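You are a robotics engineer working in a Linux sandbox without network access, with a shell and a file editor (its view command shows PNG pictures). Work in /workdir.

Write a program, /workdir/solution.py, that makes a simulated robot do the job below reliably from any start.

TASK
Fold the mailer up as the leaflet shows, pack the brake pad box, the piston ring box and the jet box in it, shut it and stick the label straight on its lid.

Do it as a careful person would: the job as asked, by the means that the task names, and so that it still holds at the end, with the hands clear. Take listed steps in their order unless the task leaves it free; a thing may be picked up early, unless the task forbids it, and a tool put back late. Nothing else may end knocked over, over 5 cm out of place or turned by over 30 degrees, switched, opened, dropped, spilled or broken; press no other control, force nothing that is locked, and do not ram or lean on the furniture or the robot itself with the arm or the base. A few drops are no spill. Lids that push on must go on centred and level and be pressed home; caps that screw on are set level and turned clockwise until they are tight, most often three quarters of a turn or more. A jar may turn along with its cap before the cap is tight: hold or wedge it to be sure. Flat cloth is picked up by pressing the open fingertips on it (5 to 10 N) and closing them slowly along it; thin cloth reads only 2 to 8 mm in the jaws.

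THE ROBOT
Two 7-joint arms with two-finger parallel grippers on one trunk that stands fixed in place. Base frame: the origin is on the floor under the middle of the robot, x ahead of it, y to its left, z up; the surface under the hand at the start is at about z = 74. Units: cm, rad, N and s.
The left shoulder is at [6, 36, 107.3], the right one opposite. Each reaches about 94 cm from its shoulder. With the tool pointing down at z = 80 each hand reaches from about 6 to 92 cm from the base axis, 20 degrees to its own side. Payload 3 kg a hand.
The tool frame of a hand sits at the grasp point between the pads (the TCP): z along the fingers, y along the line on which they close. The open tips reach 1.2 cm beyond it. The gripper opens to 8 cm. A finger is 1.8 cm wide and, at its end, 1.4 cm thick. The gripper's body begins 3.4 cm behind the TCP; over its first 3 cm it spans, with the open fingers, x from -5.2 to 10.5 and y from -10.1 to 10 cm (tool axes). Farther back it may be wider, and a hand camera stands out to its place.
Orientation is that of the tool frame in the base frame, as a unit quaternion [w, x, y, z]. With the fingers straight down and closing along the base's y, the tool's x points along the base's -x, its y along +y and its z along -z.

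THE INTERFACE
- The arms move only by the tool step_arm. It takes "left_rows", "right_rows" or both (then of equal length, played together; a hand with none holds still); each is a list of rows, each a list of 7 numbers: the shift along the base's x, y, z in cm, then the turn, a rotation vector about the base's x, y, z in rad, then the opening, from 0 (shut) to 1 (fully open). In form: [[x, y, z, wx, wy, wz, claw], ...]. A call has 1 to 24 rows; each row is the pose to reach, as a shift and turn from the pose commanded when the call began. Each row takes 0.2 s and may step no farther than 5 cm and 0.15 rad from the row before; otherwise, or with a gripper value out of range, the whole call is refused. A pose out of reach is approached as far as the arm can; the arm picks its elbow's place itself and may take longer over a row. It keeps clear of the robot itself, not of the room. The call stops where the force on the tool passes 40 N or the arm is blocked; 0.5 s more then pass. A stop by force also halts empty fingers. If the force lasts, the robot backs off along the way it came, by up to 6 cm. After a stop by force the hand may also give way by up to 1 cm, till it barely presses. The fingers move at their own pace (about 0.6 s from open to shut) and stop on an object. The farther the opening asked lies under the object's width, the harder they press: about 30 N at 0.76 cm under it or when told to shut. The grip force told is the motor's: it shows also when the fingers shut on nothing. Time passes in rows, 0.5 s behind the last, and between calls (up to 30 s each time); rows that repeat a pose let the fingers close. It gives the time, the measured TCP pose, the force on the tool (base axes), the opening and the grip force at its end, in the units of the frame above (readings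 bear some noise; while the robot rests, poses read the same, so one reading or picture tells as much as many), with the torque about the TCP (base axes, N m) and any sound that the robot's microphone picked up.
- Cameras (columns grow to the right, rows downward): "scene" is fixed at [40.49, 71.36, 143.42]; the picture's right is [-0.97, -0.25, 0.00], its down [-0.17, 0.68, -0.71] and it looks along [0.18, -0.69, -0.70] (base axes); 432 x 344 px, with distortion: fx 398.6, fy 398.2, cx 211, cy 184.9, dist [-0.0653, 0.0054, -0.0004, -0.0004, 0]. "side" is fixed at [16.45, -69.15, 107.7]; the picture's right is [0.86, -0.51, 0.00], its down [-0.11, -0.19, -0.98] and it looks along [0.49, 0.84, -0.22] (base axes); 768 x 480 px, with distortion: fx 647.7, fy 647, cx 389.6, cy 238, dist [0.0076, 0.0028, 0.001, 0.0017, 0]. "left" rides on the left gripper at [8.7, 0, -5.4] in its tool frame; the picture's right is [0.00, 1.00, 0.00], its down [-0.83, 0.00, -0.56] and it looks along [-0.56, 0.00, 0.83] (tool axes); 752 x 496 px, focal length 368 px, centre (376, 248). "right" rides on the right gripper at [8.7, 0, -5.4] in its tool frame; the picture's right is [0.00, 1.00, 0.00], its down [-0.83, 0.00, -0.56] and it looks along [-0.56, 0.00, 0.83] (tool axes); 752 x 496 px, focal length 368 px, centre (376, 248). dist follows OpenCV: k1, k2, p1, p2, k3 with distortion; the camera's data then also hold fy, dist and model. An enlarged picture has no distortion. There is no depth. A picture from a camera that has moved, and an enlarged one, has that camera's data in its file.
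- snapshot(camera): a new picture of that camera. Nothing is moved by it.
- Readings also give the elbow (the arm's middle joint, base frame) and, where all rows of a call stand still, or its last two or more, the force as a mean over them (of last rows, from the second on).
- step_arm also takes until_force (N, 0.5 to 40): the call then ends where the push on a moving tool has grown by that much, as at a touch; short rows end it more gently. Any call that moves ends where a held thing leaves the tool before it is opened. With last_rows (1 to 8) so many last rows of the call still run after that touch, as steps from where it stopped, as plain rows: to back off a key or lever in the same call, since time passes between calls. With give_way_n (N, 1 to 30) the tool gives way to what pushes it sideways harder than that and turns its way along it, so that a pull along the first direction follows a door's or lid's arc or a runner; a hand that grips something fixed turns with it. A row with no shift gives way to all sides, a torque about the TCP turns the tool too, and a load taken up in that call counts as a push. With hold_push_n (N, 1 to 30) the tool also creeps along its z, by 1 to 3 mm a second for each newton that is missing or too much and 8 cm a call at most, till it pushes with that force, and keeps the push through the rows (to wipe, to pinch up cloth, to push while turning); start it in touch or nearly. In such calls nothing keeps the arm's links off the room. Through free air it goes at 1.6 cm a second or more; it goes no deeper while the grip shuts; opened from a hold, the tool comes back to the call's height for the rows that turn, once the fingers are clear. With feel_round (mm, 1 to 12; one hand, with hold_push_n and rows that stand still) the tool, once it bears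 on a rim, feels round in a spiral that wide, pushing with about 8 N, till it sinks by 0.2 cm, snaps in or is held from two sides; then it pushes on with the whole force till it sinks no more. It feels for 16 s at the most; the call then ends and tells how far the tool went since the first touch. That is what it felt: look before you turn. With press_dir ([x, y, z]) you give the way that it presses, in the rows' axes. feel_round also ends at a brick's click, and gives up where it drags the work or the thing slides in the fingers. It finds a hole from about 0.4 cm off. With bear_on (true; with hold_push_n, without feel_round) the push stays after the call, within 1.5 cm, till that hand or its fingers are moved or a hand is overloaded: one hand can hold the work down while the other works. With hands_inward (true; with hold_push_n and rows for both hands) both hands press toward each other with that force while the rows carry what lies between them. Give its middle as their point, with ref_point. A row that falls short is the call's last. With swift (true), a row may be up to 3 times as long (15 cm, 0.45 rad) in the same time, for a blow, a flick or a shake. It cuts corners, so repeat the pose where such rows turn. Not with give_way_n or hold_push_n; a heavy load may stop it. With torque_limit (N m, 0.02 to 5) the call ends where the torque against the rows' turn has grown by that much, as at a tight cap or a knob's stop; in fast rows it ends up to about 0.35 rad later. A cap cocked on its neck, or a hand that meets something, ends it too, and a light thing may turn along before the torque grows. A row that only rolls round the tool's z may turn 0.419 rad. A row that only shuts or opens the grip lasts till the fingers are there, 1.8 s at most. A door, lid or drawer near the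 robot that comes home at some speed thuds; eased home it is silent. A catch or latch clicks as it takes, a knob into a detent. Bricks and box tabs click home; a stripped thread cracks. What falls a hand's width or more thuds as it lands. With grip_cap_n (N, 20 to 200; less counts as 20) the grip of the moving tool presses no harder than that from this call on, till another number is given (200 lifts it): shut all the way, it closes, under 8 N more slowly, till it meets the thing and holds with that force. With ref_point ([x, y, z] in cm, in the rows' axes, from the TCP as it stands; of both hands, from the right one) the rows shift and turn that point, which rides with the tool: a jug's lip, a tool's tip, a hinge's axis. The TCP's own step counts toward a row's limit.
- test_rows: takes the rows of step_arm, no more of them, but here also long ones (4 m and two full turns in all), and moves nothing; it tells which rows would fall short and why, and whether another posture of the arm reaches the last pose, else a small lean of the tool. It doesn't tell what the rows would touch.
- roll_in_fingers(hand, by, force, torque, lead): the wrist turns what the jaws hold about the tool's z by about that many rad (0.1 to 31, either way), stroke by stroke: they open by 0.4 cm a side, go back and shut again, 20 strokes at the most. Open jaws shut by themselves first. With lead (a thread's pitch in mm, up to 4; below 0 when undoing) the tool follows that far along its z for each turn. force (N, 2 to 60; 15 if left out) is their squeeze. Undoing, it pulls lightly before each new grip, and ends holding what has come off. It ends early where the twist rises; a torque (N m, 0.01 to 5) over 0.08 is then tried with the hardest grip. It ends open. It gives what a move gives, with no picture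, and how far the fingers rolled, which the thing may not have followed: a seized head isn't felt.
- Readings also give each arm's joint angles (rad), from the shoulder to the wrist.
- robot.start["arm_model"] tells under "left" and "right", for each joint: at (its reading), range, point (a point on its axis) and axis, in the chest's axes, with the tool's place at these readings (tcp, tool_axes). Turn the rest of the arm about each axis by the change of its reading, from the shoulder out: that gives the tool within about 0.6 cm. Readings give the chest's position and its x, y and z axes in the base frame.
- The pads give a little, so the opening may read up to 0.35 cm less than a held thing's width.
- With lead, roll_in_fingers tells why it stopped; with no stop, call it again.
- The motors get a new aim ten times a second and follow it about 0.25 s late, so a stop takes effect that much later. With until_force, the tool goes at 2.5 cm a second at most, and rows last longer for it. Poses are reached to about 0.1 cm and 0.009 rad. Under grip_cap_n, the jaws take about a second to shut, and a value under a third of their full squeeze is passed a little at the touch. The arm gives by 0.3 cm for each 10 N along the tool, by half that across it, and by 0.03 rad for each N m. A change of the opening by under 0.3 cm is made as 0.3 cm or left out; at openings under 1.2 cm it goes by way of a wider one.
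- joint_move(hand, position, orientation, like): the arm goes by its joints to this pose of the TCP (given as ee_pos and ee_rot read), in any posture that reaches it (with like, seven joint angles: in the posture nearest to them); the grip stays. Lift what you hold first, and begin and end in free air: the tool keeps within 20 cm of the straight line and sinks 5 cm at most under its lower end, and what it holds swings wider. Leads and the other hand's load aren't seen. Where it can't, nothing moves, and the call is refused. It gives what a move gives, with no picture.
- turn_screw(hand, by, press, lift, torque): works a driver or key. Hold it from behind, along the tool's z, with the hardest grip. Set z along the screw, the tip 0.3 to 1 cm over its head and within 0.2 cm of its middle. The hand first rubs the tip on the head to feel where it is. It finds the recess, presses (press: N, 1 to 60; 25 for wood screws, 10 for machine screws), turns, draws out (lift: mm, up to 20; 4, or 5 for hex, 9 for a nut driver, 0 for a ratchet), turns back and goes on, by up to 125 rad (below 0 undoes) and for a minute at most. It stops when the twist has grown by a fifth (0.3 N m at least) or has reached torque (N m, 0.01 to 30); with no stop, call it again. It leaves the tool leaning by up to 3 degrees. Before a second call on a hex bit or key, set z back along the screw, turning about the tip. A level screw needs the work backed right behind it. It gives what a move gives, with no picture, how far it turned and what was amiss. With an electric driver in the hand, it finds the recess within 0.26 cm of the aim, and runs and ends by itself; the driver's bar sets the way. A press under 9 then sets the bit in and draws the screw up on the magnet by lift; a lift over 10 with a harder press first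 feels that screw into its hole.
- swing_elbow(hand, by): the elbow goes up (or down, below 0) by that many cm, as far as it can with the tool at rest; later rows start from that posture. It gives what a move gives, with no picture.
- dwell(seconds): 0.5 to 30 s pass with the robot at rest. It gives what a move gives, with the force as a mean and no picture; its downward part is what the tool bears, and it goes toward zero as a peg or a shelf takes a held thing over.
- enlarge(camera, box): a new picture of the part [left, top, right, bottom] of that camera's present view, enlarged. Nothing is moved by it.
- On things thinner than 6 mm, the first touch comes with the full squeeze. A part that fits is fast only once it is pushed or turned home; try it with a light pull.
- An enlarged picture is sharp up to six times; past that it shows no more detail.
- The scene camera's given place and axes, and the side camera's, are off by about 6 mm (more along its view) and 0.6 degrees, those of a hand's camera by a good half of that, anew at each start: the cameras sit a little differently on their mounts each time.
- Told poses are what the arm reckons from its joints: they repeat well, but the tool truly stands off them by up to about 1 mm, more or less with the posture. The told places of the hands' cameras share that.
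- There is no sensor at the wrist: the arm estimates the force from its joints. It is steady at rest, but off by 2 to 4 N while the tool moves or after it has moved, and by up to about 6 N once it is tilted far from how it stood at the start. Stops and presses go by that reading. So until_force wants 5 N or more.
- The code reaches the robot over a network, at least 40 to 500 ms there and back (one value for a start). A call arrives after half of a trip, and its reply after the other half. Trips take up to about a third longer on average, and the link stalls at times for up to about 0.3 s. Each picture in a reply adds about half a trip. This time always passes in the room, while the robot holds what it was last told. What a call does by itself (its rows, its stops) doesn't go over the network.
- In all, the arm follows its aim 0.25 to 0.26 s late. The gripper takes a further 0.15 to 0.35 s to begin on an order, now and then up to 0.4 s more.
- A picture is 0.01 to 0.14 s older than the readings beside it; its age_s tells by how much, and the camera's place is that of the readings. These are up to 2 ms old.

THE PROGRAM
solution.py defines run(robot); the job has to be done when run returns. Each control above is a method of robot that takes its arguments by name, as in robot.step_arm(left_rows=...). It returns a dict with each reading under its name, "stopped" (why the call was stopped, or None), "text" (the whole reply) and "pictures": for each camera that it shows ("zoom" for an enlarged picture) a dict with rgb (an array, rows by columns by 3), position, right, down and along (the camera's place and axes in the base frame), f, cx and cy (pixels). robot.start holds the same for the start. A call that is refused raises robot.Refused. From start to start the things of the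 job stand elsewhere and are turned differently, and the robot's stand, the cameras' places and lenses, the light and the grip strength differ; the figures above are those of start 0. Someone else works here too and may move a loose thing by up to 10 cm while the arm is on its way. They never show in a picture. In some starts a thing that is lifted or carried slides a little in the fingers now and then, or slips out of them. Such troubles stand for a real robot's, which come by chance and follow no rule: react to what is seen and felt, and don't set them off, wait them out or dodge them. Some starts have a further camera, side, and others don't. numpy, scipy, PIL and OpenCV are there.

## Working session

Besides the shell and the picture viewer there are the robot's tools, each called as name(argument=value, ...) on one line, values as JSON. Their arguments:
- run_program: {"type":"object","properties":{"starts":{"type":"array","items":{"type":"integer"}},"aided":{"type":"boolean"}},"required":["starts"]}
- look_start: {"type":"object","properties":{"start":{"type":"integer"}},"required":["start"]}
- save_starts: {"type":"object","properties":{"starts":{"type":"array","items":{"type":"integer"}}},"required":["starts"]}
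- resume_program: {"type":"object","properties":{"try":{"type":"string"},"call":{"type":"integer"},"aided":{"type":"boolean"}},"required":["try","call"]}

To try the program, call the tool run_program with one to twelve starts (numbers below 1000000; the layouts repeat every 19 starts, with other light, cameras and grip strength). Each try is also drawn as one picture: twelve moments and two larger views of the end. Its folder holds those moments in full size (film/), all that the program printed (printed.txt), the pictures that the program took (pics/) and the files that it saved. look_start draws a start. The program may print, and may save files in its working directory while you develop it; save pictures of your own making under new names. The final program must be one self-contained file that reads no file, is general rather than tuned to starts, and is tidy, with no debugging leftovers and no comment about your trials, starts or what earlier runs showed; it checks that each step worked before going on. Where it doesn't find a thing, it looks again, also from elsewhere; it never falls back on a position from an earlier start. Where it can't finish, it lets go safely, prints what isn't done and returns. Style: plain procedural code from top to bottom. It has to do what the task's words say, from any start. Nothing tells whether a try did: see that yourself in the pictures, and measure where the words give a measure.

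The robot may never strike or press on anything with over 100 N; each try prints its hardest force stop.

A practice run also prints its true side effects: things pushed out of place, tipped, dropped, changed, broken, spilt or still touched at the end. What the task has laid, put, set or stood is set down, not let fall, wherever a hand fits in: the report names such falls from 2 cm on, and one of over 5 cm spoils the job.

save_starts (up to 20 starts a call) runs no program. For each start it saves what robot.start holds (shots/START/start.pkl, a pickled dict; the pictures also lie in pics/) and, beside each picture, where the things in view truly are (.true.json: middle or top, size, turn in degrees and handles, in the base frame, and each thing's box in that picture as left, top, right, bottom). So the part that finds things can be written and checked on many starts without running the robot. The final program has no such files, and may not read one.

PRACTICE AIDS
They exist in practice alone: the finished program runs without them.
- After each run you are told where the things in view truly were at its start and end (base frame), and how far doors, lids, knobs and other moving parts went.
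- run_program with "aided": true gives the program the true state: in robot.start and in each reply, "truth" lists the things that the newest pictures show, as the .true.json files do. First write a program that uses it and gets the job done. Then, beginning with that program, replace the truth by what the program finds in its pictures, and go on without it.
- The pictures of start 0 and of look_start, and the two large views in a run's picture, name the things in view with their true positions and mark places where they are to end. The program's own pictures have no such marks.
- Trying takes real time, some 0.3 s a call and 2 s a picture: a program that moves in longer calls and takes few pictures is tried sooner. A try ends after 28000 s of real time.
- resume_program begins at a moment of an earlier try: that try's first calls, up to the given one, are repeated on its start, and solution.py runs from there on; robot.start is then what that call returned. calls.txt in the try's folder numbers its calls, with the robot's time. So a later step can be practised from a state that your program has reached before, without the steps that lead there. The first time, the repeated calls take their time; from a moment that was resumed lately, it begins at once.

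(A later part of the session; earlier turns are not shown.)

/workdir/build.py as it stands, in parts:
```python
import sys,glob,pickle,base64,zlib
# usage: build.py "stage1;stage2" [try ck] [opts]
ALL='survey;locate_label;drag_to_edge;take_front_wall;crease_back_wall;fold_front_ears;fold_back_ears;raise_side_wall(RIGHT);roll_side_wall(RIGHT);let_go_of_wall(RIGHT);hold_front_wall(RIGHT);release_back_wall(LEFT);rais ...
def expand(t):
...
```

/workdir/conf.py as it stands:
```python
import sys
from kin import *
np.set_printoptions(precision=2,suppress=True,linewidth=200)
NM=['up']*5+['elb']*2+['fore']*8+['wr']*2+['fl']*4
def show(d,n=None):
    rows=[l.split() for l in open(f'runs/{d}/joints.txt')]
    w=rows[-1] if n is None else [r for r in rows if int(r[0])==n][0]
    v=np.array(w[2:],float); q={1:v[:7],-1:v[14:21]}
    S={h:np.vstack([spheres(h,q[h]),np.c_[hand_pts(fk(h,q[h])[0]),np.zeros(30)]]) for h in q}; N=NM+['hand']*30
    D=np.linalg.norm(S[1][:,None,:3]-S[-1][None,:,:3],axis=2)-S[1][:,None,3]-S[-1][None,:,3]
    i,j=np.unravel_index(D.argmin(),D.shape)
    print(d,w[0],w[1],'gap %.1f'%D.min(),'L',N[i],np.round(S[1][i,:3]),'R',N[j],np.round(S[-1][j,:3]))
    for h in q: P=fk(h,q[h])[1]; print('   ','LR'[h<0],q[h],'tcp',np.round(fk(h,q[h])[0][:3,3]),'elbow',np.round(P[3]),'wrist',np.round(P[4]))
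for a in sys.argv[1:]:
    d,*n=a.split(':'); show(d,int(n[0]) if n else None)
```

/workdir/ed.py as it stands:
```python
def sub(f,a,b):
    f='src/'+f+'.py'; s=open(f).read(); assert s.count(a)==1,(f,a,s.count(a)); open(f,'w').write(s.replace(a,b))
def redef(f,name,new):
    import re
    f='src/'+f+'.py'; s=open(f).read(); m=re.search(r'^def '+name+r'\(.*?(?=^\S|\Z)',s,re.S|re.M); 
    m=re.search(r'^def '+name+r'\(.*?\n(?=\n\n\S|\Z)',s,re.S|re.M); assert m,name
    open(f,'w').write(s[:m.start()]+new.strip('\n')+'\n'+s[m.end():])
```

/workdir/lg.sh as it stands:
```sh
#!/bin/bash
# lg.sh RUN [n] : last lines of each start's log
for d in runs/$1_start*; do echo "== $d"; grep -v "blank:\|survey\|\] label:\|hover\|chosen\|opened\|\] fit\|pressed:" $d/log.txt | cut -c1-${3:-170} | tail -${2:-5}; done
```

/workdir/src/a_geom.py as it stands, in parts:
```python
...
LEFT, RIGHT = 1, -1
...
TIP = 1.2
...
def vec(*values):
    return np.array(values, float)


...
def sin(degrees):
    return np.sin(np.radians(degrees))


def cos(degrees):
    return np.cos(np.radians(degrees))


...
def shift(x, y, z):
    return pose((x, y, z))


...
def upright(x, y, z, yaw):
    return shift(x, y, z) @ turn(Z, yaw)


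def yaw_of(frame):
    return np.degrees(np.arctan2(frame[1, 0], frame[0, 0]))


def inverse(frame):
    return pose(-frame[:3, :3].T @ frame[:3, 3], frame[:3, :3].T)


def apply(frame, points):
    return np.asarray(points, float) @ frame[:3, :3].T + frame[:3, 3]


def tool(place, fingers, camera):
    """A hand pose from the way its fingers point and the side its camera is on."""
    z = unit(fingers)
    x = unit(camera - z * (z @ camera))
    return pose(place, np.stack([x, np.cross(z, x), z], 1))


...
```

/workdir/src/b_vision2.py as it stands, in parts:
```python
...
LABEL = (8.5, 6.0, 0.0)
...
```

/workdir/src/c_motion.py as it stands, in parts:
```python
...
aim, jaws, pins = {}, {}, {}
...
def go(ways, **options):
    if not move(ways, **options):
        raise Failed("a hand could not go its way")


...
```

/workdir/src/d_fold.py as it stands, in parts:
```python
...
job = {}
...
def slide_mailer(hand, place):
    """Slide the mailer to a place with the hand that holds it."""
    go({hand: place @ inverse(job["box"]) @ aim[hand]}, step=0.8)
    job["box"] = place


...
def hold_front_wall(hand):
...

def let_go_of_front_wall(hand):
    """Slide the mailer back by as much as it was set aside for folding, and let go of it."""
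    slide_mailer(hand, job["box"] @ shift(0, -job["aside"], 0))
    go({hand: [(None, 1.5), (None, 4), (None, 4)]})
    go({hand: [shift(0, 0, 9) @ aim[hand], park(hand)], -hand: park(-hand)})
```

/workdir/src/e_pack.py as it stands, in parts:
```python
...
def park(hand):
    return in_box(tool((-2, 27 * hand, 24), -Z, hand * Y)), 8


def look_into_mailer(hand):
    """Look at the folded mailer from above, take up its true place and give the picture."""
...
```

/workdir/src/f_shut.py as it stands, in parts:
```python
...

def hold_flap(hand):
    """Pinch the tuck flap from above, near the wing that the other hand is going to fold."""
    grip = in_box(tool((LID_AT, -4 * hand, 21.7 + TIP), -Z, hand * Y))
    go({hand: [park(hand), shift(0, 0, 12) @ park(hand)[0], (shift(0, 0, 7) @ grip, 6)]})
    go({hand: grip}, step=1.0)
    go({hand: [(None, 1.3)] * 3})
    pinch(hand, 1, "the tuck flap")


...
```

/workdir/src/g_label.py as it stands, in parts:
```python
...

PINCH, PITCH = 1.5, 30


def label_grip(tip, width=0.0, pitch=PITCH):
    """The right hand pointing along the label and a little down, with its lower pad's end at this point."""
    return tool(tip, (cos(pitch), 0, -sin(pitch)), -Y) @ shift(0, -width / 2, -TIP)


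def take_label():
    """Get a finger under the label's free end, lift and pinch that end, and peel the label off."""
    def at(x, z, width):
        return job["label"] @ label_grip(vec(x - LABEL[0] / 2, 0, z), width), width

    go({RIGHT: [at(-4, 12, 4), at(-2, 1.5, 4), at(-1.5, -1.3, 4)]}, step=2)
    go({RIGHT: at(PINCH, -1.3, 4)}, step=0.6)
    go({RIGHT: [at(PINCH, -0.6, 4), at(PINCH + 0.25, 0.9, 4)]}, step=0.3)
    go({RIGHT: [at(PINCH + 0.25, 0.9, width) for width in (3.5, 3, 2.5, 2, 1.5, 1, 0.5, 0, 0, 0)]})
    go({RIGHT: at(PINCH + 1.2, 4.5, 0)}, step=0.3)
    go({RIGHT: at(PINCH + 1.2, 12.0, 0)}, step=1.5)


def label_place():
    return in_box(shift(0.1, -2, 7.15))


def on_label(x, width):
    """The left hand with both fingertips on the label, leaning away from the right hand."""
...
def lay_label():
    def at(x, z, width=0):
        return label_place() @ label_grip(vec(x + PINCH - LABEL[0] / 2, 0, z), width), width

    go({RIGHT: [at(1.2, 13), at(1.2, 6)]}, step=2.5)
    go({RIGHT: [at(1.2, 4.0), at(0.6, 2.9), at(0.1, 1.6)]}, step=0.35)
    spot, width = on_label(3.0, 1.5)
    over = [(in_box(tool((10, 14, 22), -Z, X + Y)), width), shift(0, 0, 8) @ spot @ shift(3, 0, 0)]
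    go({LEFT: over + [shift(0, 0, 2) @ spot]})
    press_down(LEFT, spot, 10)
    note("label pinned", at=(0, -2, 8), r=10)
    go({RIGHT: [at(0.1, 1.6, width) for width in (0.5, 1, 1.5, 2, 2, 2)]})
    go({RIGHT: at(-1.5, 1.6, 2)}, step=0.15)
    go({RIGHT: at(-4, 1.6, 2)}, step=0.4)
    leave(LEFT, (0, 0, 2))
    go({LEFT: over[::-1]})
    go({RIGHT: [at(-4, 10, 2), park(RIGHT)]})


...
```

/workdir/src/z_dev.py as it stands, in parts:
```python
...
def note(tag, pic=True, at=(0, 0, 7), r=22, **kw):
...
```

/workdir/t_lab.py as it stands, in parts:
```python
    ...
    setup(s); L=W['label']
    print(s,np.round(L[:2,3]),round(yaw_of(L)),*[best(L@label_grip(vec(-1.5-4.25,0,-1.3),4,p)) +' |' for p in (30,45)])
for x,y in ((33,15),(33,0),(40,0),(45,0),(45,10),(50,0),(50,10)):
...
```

```bash
cd /workdir && python3 - <<'E'
from ed import *
sub('g_label','''PINCH, PITCH = 1.5, 30
''','''PINCH, LABEL_BEND = 1.5, 2.83
''')
redef('g_label','label_grip','''def label_grip(tip, width, pitch):
    """The right hand pointing along the label and down by pitch, with its lower pad's end at this point."""
    return tool(tip, (cos(pitch), 0, -sin(pitch)), -Y) @ shift(0, -width / 2, -TIP)
''')
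redef('g_label','take_label','''def take_label():
    """Get a finger under the label's free end, bend that end up, pinch it, and peel the label off."""
    def at(x, z, width):
        return job["label"] @ label_grip(vec(x - LABEL[0] / 2, 0, z), width, 70), width

    def bent(angle, width):
        return at(LABEL_BEND * (1 - cos(angle)) + PINCH * cos(70), LABEL_BEND * sin(angle) - PINCH * sin(70), width)

    go({RIGHT: [at(-1, 8, 8), at(-1, 1, 8)]}, step=2.5)
    go({RIGHT: [at(-1, -2.0, 8), at(0.45, -2.0, 8)]}, step=0.6)
    go({RIGHT: [bent(angle, 8) for angle in range(0, 61, 10)]}, step=0.25)
    note("label bent", at=apply(inverse(job["box"]), job["label"][:3, 3]), r=9)
    go({RIGHT: [bent(60, width) for width in np.arange(7.5, -0.1, -0.5)] + [bent(60, 0)] * 2})
    note("label pinched", at=apply(inverse(job["box"]), job["label"][:3, 3]), r=9)
    go({RIGHT: at(3.2, 4.8, 0)}, step=0.3)
    go({RIGHT: at(4.0, 12.0, 0)}, step=1.0)
    note("label lifted", at=apply(inverse(job["box"]), job["label"][:3, 3]) + (0, 0, 5), r=12)
''')
sub('g_label','''    def at(x, z, width=0):
        return label_place() @ label_grip(vec(x + PINCH - LABEL[0] / 2, 0, z), width), width

    go({RIGHT: [at(1.2, 13), at(1.2, 6)]}, step=2.5)
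''','''    def at(x, z, width=0, pitch=30):
        return label_place() @ label_grip(vec(x + PINCH - LABEL[0] / 2, 0, z), width, pitch), width

    go({RIGHT: [at(1.2, 12, pitch=70), at(1.2, 9), at(1.2, 6)]}, step=2.5)
    note("label over", at=(0, -2, 10), r=12)
''')
sub('g_label','''[at(-4, 10, 2), park(RIGHT)]''','''[at(-4, 10, 2), at(-2, 14, 2, 70), park(RIGHT)]''')
sub('f_shut','''def hold_flap(hand):''','''def move_mailer_in():
    """Slide the packed mailer to where both arms can work on its lid, well away from the feeder."""
    x, y, z = job["box"][:3, 3]
    place = upright(max(x, 46), max(y, job["label"][1, 3] + 30, -2), z, yaw_of(job["edge"]))
    if np.linalg.norm(place[:2, 3] - (x, y)) > 2.5:
        hold_front_wall(RIGHT)
        slide_mailer(RIGHT, place)
        let_go_of_front_wall(RIGHT)
        look_into_mailer(LEFT)
        go({LEFT: park(LEFT)})


def hold_flap(hand):''')
redef('d_fold','let_go_of_front_wall','''def let_go_of_front_wall(hand):
    go({hand: [(None, 1.5), (None, 4), (None, 4)]})
    go({hand: [shift(0, 0, 9) @ aim[hand], park(hand)], -hand: park(-hand)})


def slide_back():
    slide_mailer(RIGHT, job["box"] @ shift(0, -job["aside"], 0))
''')
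s=open('build.py').read()
s=s.replace("let_go_of_front_wall(RIGHT);pack;","slide_back;let_go_of_front_wall(RIGHT);pack;move_mailer_in;")
open('build.py','w').write(s)
E
python3 build.py "move_mailer_in.." 061_start3 pack "{'cam':'side','loud':True}"
```

```text
resume 061_start3 call 342
```

resume_program(try="061_start3", call=342, aided=true)

```text
start 3: the program ran to its end; ended at 885 s after 99 calls; force stops 0; side effects: parcel label is still touched; picture: runs/065_start3/film.png
truly, at the start (base frame, cm): mailer middle [48.6, -11.9, 74.1], turned -72.0 degrees; brake pad box middle [54.6, 18.9, 74.9], turned -107.0 degrees; mailer inside top [49.0, -11.7, 74.3], turned -72.0 degrees; piston ring box middle [74.1, 15.2, 74.8], turned 80.0 degrees; jet box middle [64.2, 17.4, 74.8], turned 9.0 degrees; label middle [60.6, -40.9, 81.5], turned -61.0 degrees; mailer right outer wall middle [52.8, -24.6, 74.1], turned to 0.0 degrees (shut 90.0, open 0.0); mailer right wall top middle [54.1, -28.3, 74.2], turned to -0.0 degrees (shut 90.0, open 0.0); mailer right front ear middle [43.4, -26.5, 74.1], turned to -0.0 degrees (shut 90.0, open 0.0); mailer right inner wall middle [55.3, -31.9, 74.1], turned to -0.0 degrees (shut 90.0, open 0.0); mailer left inner wall middle [42.0, 8.2, 74.1], turned to 0.0 degrees (shut 90.0, open 0.0); mailer right back ear middle [61.6, -20.5, 74.2], turned to 0.0 degrees (shut 90.0, open 0.0); mailer left wall top middle [43.2, 4.5, 74.1], turned to 0.0 degrees (shut 90.0, open 0.0); label feeder middle [64.2, -38.9, 77.7], turned -61.0 degrees; mailer front wall middle [39.4, -14.9, 74.1], turned to 0.0 degrees (shut 90.0, open 0.0); mailer left back ear middle [53.8, 2.8, 74.2], turned to 0.0 degrees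 (shut 90.0, open 0.0)
truly, at the end (base frame, cm): mailer middle [46.4, -2.3, 74.1], turned -92.0 degrees; mailer inside top [46.8, -2.3, 74.3], turned -92.0 degrees; label middle [46.5, -4.3, 82.5], turned -92.0 degrees; mailer lid middle [46.5, -2.3, 81.0], turned to 91.4 degrees (shut 90.0, open 0.0); mailer tuck flap middle [40.5, -2.2, 77.6], turned to 88.2 degrees (shut 90.0, open 0.0); mailer front wall middle [40.2, -2.2, 77.7], turned to 89.4 degrees (shut 90.0, open 0.0); mailer right wall top middle [46.1, -11.8, 81.3], turned to 88.7 degrees (shut 90.0, open 0.0); mailer right lid wing middle [46.3, -10.4, 78.4], turned to 103.0 degrees (shut 90.0, open 0.0); mailer right front ear middle [42.7, -11.7, 77.6], turned to 89.6 degrees (shut 90.0, open 0.0); mailer right inner wall middle [46.1, -11.5, 77.8], turned to 90.7 degrees (shut 90.0, open 0.0); mailer right outer wall middle [46.1, -12.2, 77.7], turned to 89.6 degrees (shut 90.0, open 0.0); mailer back wall middle [52.5, -2.5, 77.7], turned to 90.7 degrees (shut 90.0, open 0.0); mailer right back ear middle [49.5, -11.9, 77.5], turned to 89.6 degrees (shut 90.0, open 0.0); mailer left lid wing middle [46.8, 5.8, 78.4], turned to 102.6 degrees (shut 90.0, open 0.0); mailer left wall top middle [46.7, 7.2, 81.3], turned to 88.7 degrees (shut 90.0, open 0.0); mailer left front ear middle [43.2, 7.3, 77.6], turned to 90.0 degrees (shut 90.0, open 0.0)
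truly, parts that move: mailer right outer wall turns from 90 (shut) to 0 (open) degrees: 0 at the start, 0 to 89.6 on the way, 89.6 at the end; mailer right wall top turns from 90 (shut) to 0 (open) degrees: -0 at the start, -0 to 89.4 on the way, 88.7 at the end; mailer right front ear turns from 90 (shut) to 0 (open) degrees: -0 at the start, -0 to 89.6 on the way, 89.6 at the end; mailer right inner wall turns from 90 (shut) to 0 (open) degrees: -0 at the start, -0 to 90.7 on the way, 90.7 at the end; mailer left inner wall turns from 90 (shut) to 0 (open) degrees: 0 at the start, 0 to 90.7 on the way, 90.7 at the end; mailer right back ear turns from 90 (shut) to 0 (open) degrees: 0 at the start, 0 to 89.6 on the way, 89.6 at the end; mailer left wall top turns from 90 (shut) to 0 (open) degrees: 0 at the start, 0 to 89.1 on the way, 88.7 at the end; mailer front wall turns from 90 (shut) to 0 (open) degrees: 0 at the start, 0 to 90.1 on the way, 89.4 at the end
[349] pinch the front wall: B=90 Li=90 Ri=90 Rt=89 M=[ 0.  -0.1  0.1 -0.5  0. ] | L[0 1 1] 8.00 R[1 1 0] 0.29
[360] pinch the tuck flap: B=90 Li=91 Lt=89 Rt=89 flap=2 M=[-0.1 -0.   0.   0.2  0. ] | L[-2  1  1] 8.00 R[ 0 -1  0] 0.29
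[369] pinch a wing: B=90 Li=91 Lw=172 Lt=89 M=[ 0.4 -0.1  0.   0.2  0. ] | L[-2  2  3] 0.61 R[-1  0  0] 0.29
[375] wing set: B=90 Li=91 Lw=103 Lt=89 Rt=89 M=[ 0.4 -0.1  0.1  0.2  0. ] | L[ 1 -3  0] 8.00 R[0 1 0] 0.29
[382] pinch the tuck flap: B=90 Lw=103 Lt=89 Ri=91 Rt=89 M=[ 0.4 -0.1  0.   0.2  0. ] | L[-1  1  0] 0.29 R[ 1  0 -1] 8.00
[391] pinch a wing: B=90 Lw=103 Ri=91 Rw=172 Rt=89 M=[ 0.4 -0.   0.   0.2  0. ] | L[ 2 -2  2] 0.29 R[-3 -2  0] 0.61
[397] flap 110: B=90 Lw=103 Lt=89 Ri=91 Rw=172 Rt=89 flap=104 M=[ 0.6 -0.   0.  -0.8  0. ] | L[2 0 5] 5.22 R[-1 -4  0] 0.61
[402] wing set: B=90 Lw=103 Lt=89 lid=2 Ri=91 Rw=103 Rt=89 flap=105 M=[ 0.6 -0.   0.  -0.8  0. ] | L[1 1 4] 5.25 R[ 1  2 -1] 7.97
[405] lid 58: B=91 Lw=103 Lt=89 lid=58 Ri=91 Rw=103 Rt=89 flap=108 M=[ 0.7 -0.1  0.   0.2  0. ] | L[ 0 -2  2] 4.54 R[1 2 0] 7.97
[407] lid 66: B=91 Lw=103 Lt=89 lid=66 Ri=91 Rw=103 Rt=89 flap=106 M=[ 0.9 -0.   0.   0.2  0. ] | L[-3 -1  3] 4.54 R[1 2 0] 7.97
[411] lid down: F=89 Lw=103 lid=91 Ri=91 Rw=103 Rt=89 flap=88 M=[ 0.3 -0.2  0.  -1.8  0. ] | L[-4  3  8] 6.14 R[1 1 0] 7.97 z=6.75
[415] lid free: F=89 Lw=103 Lt=89 lid=92 Ri=91 Rw=103 Rt=89 flap=88 M=[ 0.3 -0.2  0.  -1.8  0. ] | L[-1 -1 -1] 6.21 R[1 2 1] 7.97
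[424] label: Li=91 Lw=103 Lt=89 M=[-0.1  0.   0.  -0.2  0. ] | L[ 0 -1 -1] 8.00 R[ 0  1 -1] 7.97 xy=[ 60.7 -41. ] yaw=29.07 share=1.0
[428] label bent: Li=91 Lw=103 Lt=89 M=[-0.1  0.   0.  -0.2  0. ] | L[-1  1  2] 8.00 R[-1  1 -1] 7.97
[430] label pinched: Li=91 Lw=103 Lt=89 M=[-0.1  0.   0.  -0.2  0. ] | L[0 0 2] 8.00 R[1 1 2] 0.03
[433] label lifted: Li=91 Lw=103 Lt=89 lid=92 M=[-0.1  0.   0.  -0.2  0. ] | L[0 2 2] 8.00 R[-1  0 -1] 0.03
[436] label over: B=91 F=89 Lw=103 Lt=89 lid=92 Ri=91 Rw=103 Rt=89 flap=88 M=[-0.1  0.   0.  -0.2  0. ] | L[-1  2  0] 8.00 R[-2  1  1] 0.03
  #440  left hand out of reach, approached as far as the arm can: row 2 (row 2: the arm would meet the other arm; short by 0.2 cm and 0.07 rad)
FAILED in lay_label a hand could not go its way [1474, 563]
[441] failed: B=91 F=89 Lw=103 lid=91 Ri=91 Rw=103 Rt=89 flap=88 M=[-0.1  0.   0.  -0.2  0. ] | L[0 2 0] 1.50 R[-2  1  1] 0.03
```

```bash
cd /workdir; cat src/g_label.py; python3 conf.py 065_start3:440; ./lg.sh 065_start3 30 220
```

```text
# ---------------------------------------------------------------- the label

PINCH, LABEL_BEND = 1.5, 2.83


def label_grip(tip, width, pitch):
    """The right hand pointing along the label and down by pitch, with its lower pad's end at this point."""
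    return tool(tip, (cos(pitch), 0, -sin(pitch)), -Y) @ shift(0, -width / 2, -TIP)


def take_label():
    """Get a finger under the label's free end, bend that end up, pinch it, and peel the label off."""
    def at(x, z, width):
        return job["label"] @ label_grip(vec(x - LABEL[0] / 2, 0, z), width, 70), width

    def bent(angle, width):
        return at(LABEL_BEND * (1 - cos(angle)) + PINCH * cos(70), LABEL_BEND * sin(angle) - PINCH * sin(70), width)

    go({RIGHT: [at(-1, 8, 8), at(-1, 1, 8)]}, step=2.5)
    go({RIGHT: [at(-1, -2.0, 8), at(0.45, -2.0, 8)]}, step=0.6)
    go({RIGHT: [bent(angle, 8) for angle in range(0, 61, 10)]}, step=0.25)
    note("label bent", at=apply(inverse(job["box"]), job["label"][:3, 3]), r=9)
    go({RIGHT: [bent(60, width) for width in np.arange(7.5, -0.1, -0.5)] + [bent(60, 0)] * 2})
    note("label pinched", at=apply(inverse(job["box"]), job["label"][:3, 3]), r=9)
    go({RIGHT: at(3.2, 4.8, 0)}, step=0.3)
    go({RIGHT: at(4.0, 12.0, 0)}, step=1.0)
    note("label lifted", at=apply(inverse(job["box"]), job["label"][:3, 3]) + (0, 0, 5), r=12)


def label_place():
    return in_box(shift(0.1, -2, 7.15))


def on_label(x, width):
    """The left hand with both fingertips on the label, leaning away from the right hand."""
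    return label_place() @ tool((x, 0, 0), (-sin(8), 0, -cos(8)), X) @ shift(0, 0, -TIP), width


def lay_label():
    def at(x, z, width=0, pitch=30):
        return label_place() @ label_grip(vec(x + PINCH - LABEL[0] / 2, 0, z), width, pitch), width

    go({RIGHT: [at(1.2, 12, pitch=70), at(1.2, 9), at(1.2, 6)]}, step=2.5)
    note("label over", at=(0, -2, 10), r=12)
    go({RIGHT: [at(1.2, 4.0), at(0.6, 2.9), at(0.1, 1.6)]}, step=0.35)
    spot, width = on_label(3.0, 1.5)
    over = [(in_box(tool((10, 14, 22), -Z, X + Y)), width), shift(0, 0, 8) @ spot @ shift(3, 0, 0)]
    go({LEFT: over + [shift(0, 0, 2) @ spot]})
    press_down(LEFT, spot, 10)
    note("label pinned", at=(0, -2, 8), r=10)
    go({RIGHT: [at(0.1, 1.6, width) for width in (0.5, 1, 1.5, 2, 2, 2)]})
    go({RIGHT: at(-1.5, 1.6, 2)}, step=0.15)
    go({RIGHT: at(-4, 1.6, 2)}, step=0.4)
    leave(LEFT, (0, 0, 2))
    go({LEFT: over[::-1]})
    go({RIGHT: [at(-4, 10, 2), at(-2, 14, 2, 70), park(RIGHT)]})


def press_label():
    """Press the label on all over, from its far end to its near end."""
    for x in (2.9, 0, -2.9):
        for width in (0, 2.8):
            spot = label_place() @ tool((x, 0, TIP + 0.03 * x), -Z, -X)
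            go({LEFT: [(shift(0, 0, 2.5 if x < 2 or width else 8) @ spot, width)] * 3})
            press_down(LEFT, spot, 10)
            wait(1)
            note("pressed", pic=False)
            leave(LEFT, (0, 0, 2.5))


def check_label():
    go({LEFT: (shift(0, 0, 8) @ aim[LEFT], 8)})
    view = look_into_mailer(LEFT)
    window = [(middle - 14, middle + 14) for middle in job["box"][:2, 3]]
    frame, share = find_label(view, TABLE + 7.2, window)
    local = inverse(job["box"]) @ frame
    note("label on lid", at=(0, -2, 8), r=12, xy=local[:2, 3], yaw=yaw_of(local), share=share)
    go({LEFT: park(LEFT)})
065_start3 440 go gap 2.5 L hand [46. -9. 95.] R hand [45. -7. 94.]
    L [ 1.7   0.97 -1.29  1.85  1.03  1.3   2.07] tcp [53. -2. 91.] elbow [ 10.   8. 123.] wrist [ 47.  -1. 113.]
    R [ 0.59  0.33  0.31  2.52 -2.03  0.96  1.19] tcp [43. -4. 83.] elbow [ 19. -24. 135.] wrist [ 29.  -7. 101.]
== runs/065_start3_start*grep: runs/065_start3_start*/log.txt: No such file or directory
```

```bash
cd /workdir; wc -l src/*.py; cat src/c_motion.py
```

```text
  168 src/a_geom.py
  172 src/b_vision.py
  113 src/b_vision2.py
  144 src/c_motion.py
  530 src/d_fold.py
  173 src/e_pack.py
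  124 src/f_shut.py
   80 src/g_label.py
   35 src/x_exp.py
   85 src/z_dev.py
 1624 total


# ---------------------------------------------------------------- moving

class Failed(Exception):
    """A step could not be finished."""


state = {}
aim, jaws, pins = {}, {}, {}


def measured(hand):
    w, x, y, z = state["reply"][NAME[hand] + "_ee_rot"]
    return pose(state["reply"][NAME[hand] + "_ee_pos"], Rotation.from_quat([x, y, z, w]).as_matrix())


def opening(hand):
    return state["reply"][NAME[hand] + "_opening"]


def force(hand):
    return np.array(state["reply"][NAME[hand] + "_contact_force"], float)


def begin(robot):
    state.update(robot=robot, reply=robot.dwell(seconds=0.5), sounds="")
    for hand in (LEFT, RIGHT):
        aim[hand], jaws[hand] = measured(hand), min(8.0, opening(hand))


def wait(seconds):
    state["reply"] = state["robot"].dwell(seconds=seconds)
    state["sounds"] += state["reply"]["text"]


def plan_rows(ways, step, spin):
    """Cut the hands' ways, lists of poses or of (pose, jaw width), into equally many short rows."""
    stops = {}
    for hand, way in ways.items():
        stops[hand] = [(aim[hand], jaws[hand])]
        for stop in way if isinstance(way, list) else [way]:
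            target, width = stop if isinstance(stop, tuple) else (stop, stops[hand][-1][1])
            stops[hand].append((stops[hand][-1][0] if target is None else target, width))
    longest = max(map(len, stops.values()))
    rows = {hand: [] for hand in ways}
    for i in range(1, longest):
        legs = {hand: (way[min(i, len(way)) - 1], way[min(i, len(way) - 1)]) for hand, way in stops.items()}
        sizes = [4 * np.linalg.norm(difference(between(a[0], b[0], k / 4), between(a[0], b[0], (k + 1) / 4)), axis=1)
                 / (step, spin) for a, b in legs.values() for k in range(4)]
        count = max(1, int(np.ceil(np.max(sizes) - 1e-6)))
        for hand, (a, b) in legs.items():
            rows[hand] += [(between(a[0], b[0], (k + 1) / count), b[1]) for k in range(count)]
    return rows


def relative_rows(hand, rows):
    return [[*map(float, np.concatenate(difference(aim[hand], target))), float(np.clip(width / 8, 0, 1))]
            for target, width in rows]


def send(rows, **options):
    state["reply"] = state["robot"].step_arm(
        **{NAME[hand] + "_rows": relative_rows(hand, rows[hand]) for hand in rows}, **options)
    state["sounds"] += state["reply"]["text"]
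    return state["reply"]["stopped"] or ""


def pushing(hand):
    """The options of a move in which a hand keeps pushing down, and goes on with that afterwards."""
    return {"hold_push_n": pins[hand], "press_dir": [0, 0, -1], "bear_on": True}


def bear_down(hand):
    send({hand: [(aim[hand], jaws[hand])] * 6}, **pushing(hand))


def move(ways, step=4.0, spin=0.13, slack=1.2, carrying=False, **options):
    """Move one hand or both along their ways. False where something stopped them or they fell short."""
    rows = plan_rows(ways, step, spin)
    done, jolts = 0, 0
    while done < len(next(iter(rows.values()))):
        part = {hand: rows[hand][done:done + min(24, int(2.6 / spin))] for hand in rows}
        stopped = send(part, **options)
        row = re.search(r"row (\d+)", stopped)
        count = min(int(row.group(1)) if row else 24, len(next(iter(part.values()))))
        short = False
        for hand in part:
            aim[hand], jaws[hand] = part[hand][count - 1]
            off, askew = np.linalg.norm(difference(aim[hand], measured(hand)), axis=1)
            if stopped or off > slack or askew > slack / 10:
                aim[hand], short = measured(hand), True
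        resting = [hand for hand in pins if stopped and hand not in part]
        for hand in resting:
            aim[hand] = measured(hand)
            bear_down(hand)
        jolts += any(NAME[hand] + " hand" in stopped for hand in resting)
        harmless = "held thing" in stopped and not carrying or any(NAME[hand] + " hand" in stopped for hand in resting)
        if short and (not harmless or jolts > 2):
            return False
        done += count
        if short:
            bridges = plan_rows({hand: part[hand][count - 1] for hand in part}, step, spin)
            rows = {hand: rows[hand][:done] + bridges[hand] + rows[hand][done:] for hand in rows}
    return True


def go(ways, **options):
    if not move(ways, **options):
        raise Failed("a hand could not go its way")


def travel(hand, target, width):
    """Bring a hand to a pose in free air; where a joint runs into its end, go on by the joints, elbow up."""
    if move({hand: (target, width)}):
        return
    if state["reply"]["stopped"]:
        raise Failed("a hand met something on its way")
    x, y = target[:2, 3] - SHOULDER * (1, hand)
    heading = -hand * np.arctan2(y, x)
    turned = Rotation.from_matrix(target[:3, :3]).as_quat()
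    state["reply"] = state["robot"].joint_move(
        hand=NAME[hand], position=target[:3, 3].tolist(), orientation=np.roll(turned, 1).tolist(),
        like=[heading, 0, 0, 2.6, 0, 0.5, heading - hand * attitude(target)[2]])
    aim[hand] = measured(hand)
    arms("by joints")
    go({hand: (target, width)})


def set_jaws(hand, width, **options):
    move({hand: [(None, width)] * 2}, **options)


def raise_elbow(hand):
    """Bring an elbow that has swung inward back up, out of the other arm's way."""
    arms("before")
    if hand * state["reply"][NAME[hand] + "_elbow"][1] < 26:
        state["reply"] = state["robot"].swing_elbow(hand=NAME[hand], by=20)
        aim[hand] = measured(hand)
        arms("after " + state["reply"]["text"].split("\n")[0][:80])


def look(hand):
    return make_view(hand, state["robot"].snapshot(camera=NAME[hand])["pictures"][NAME[hand]])
```

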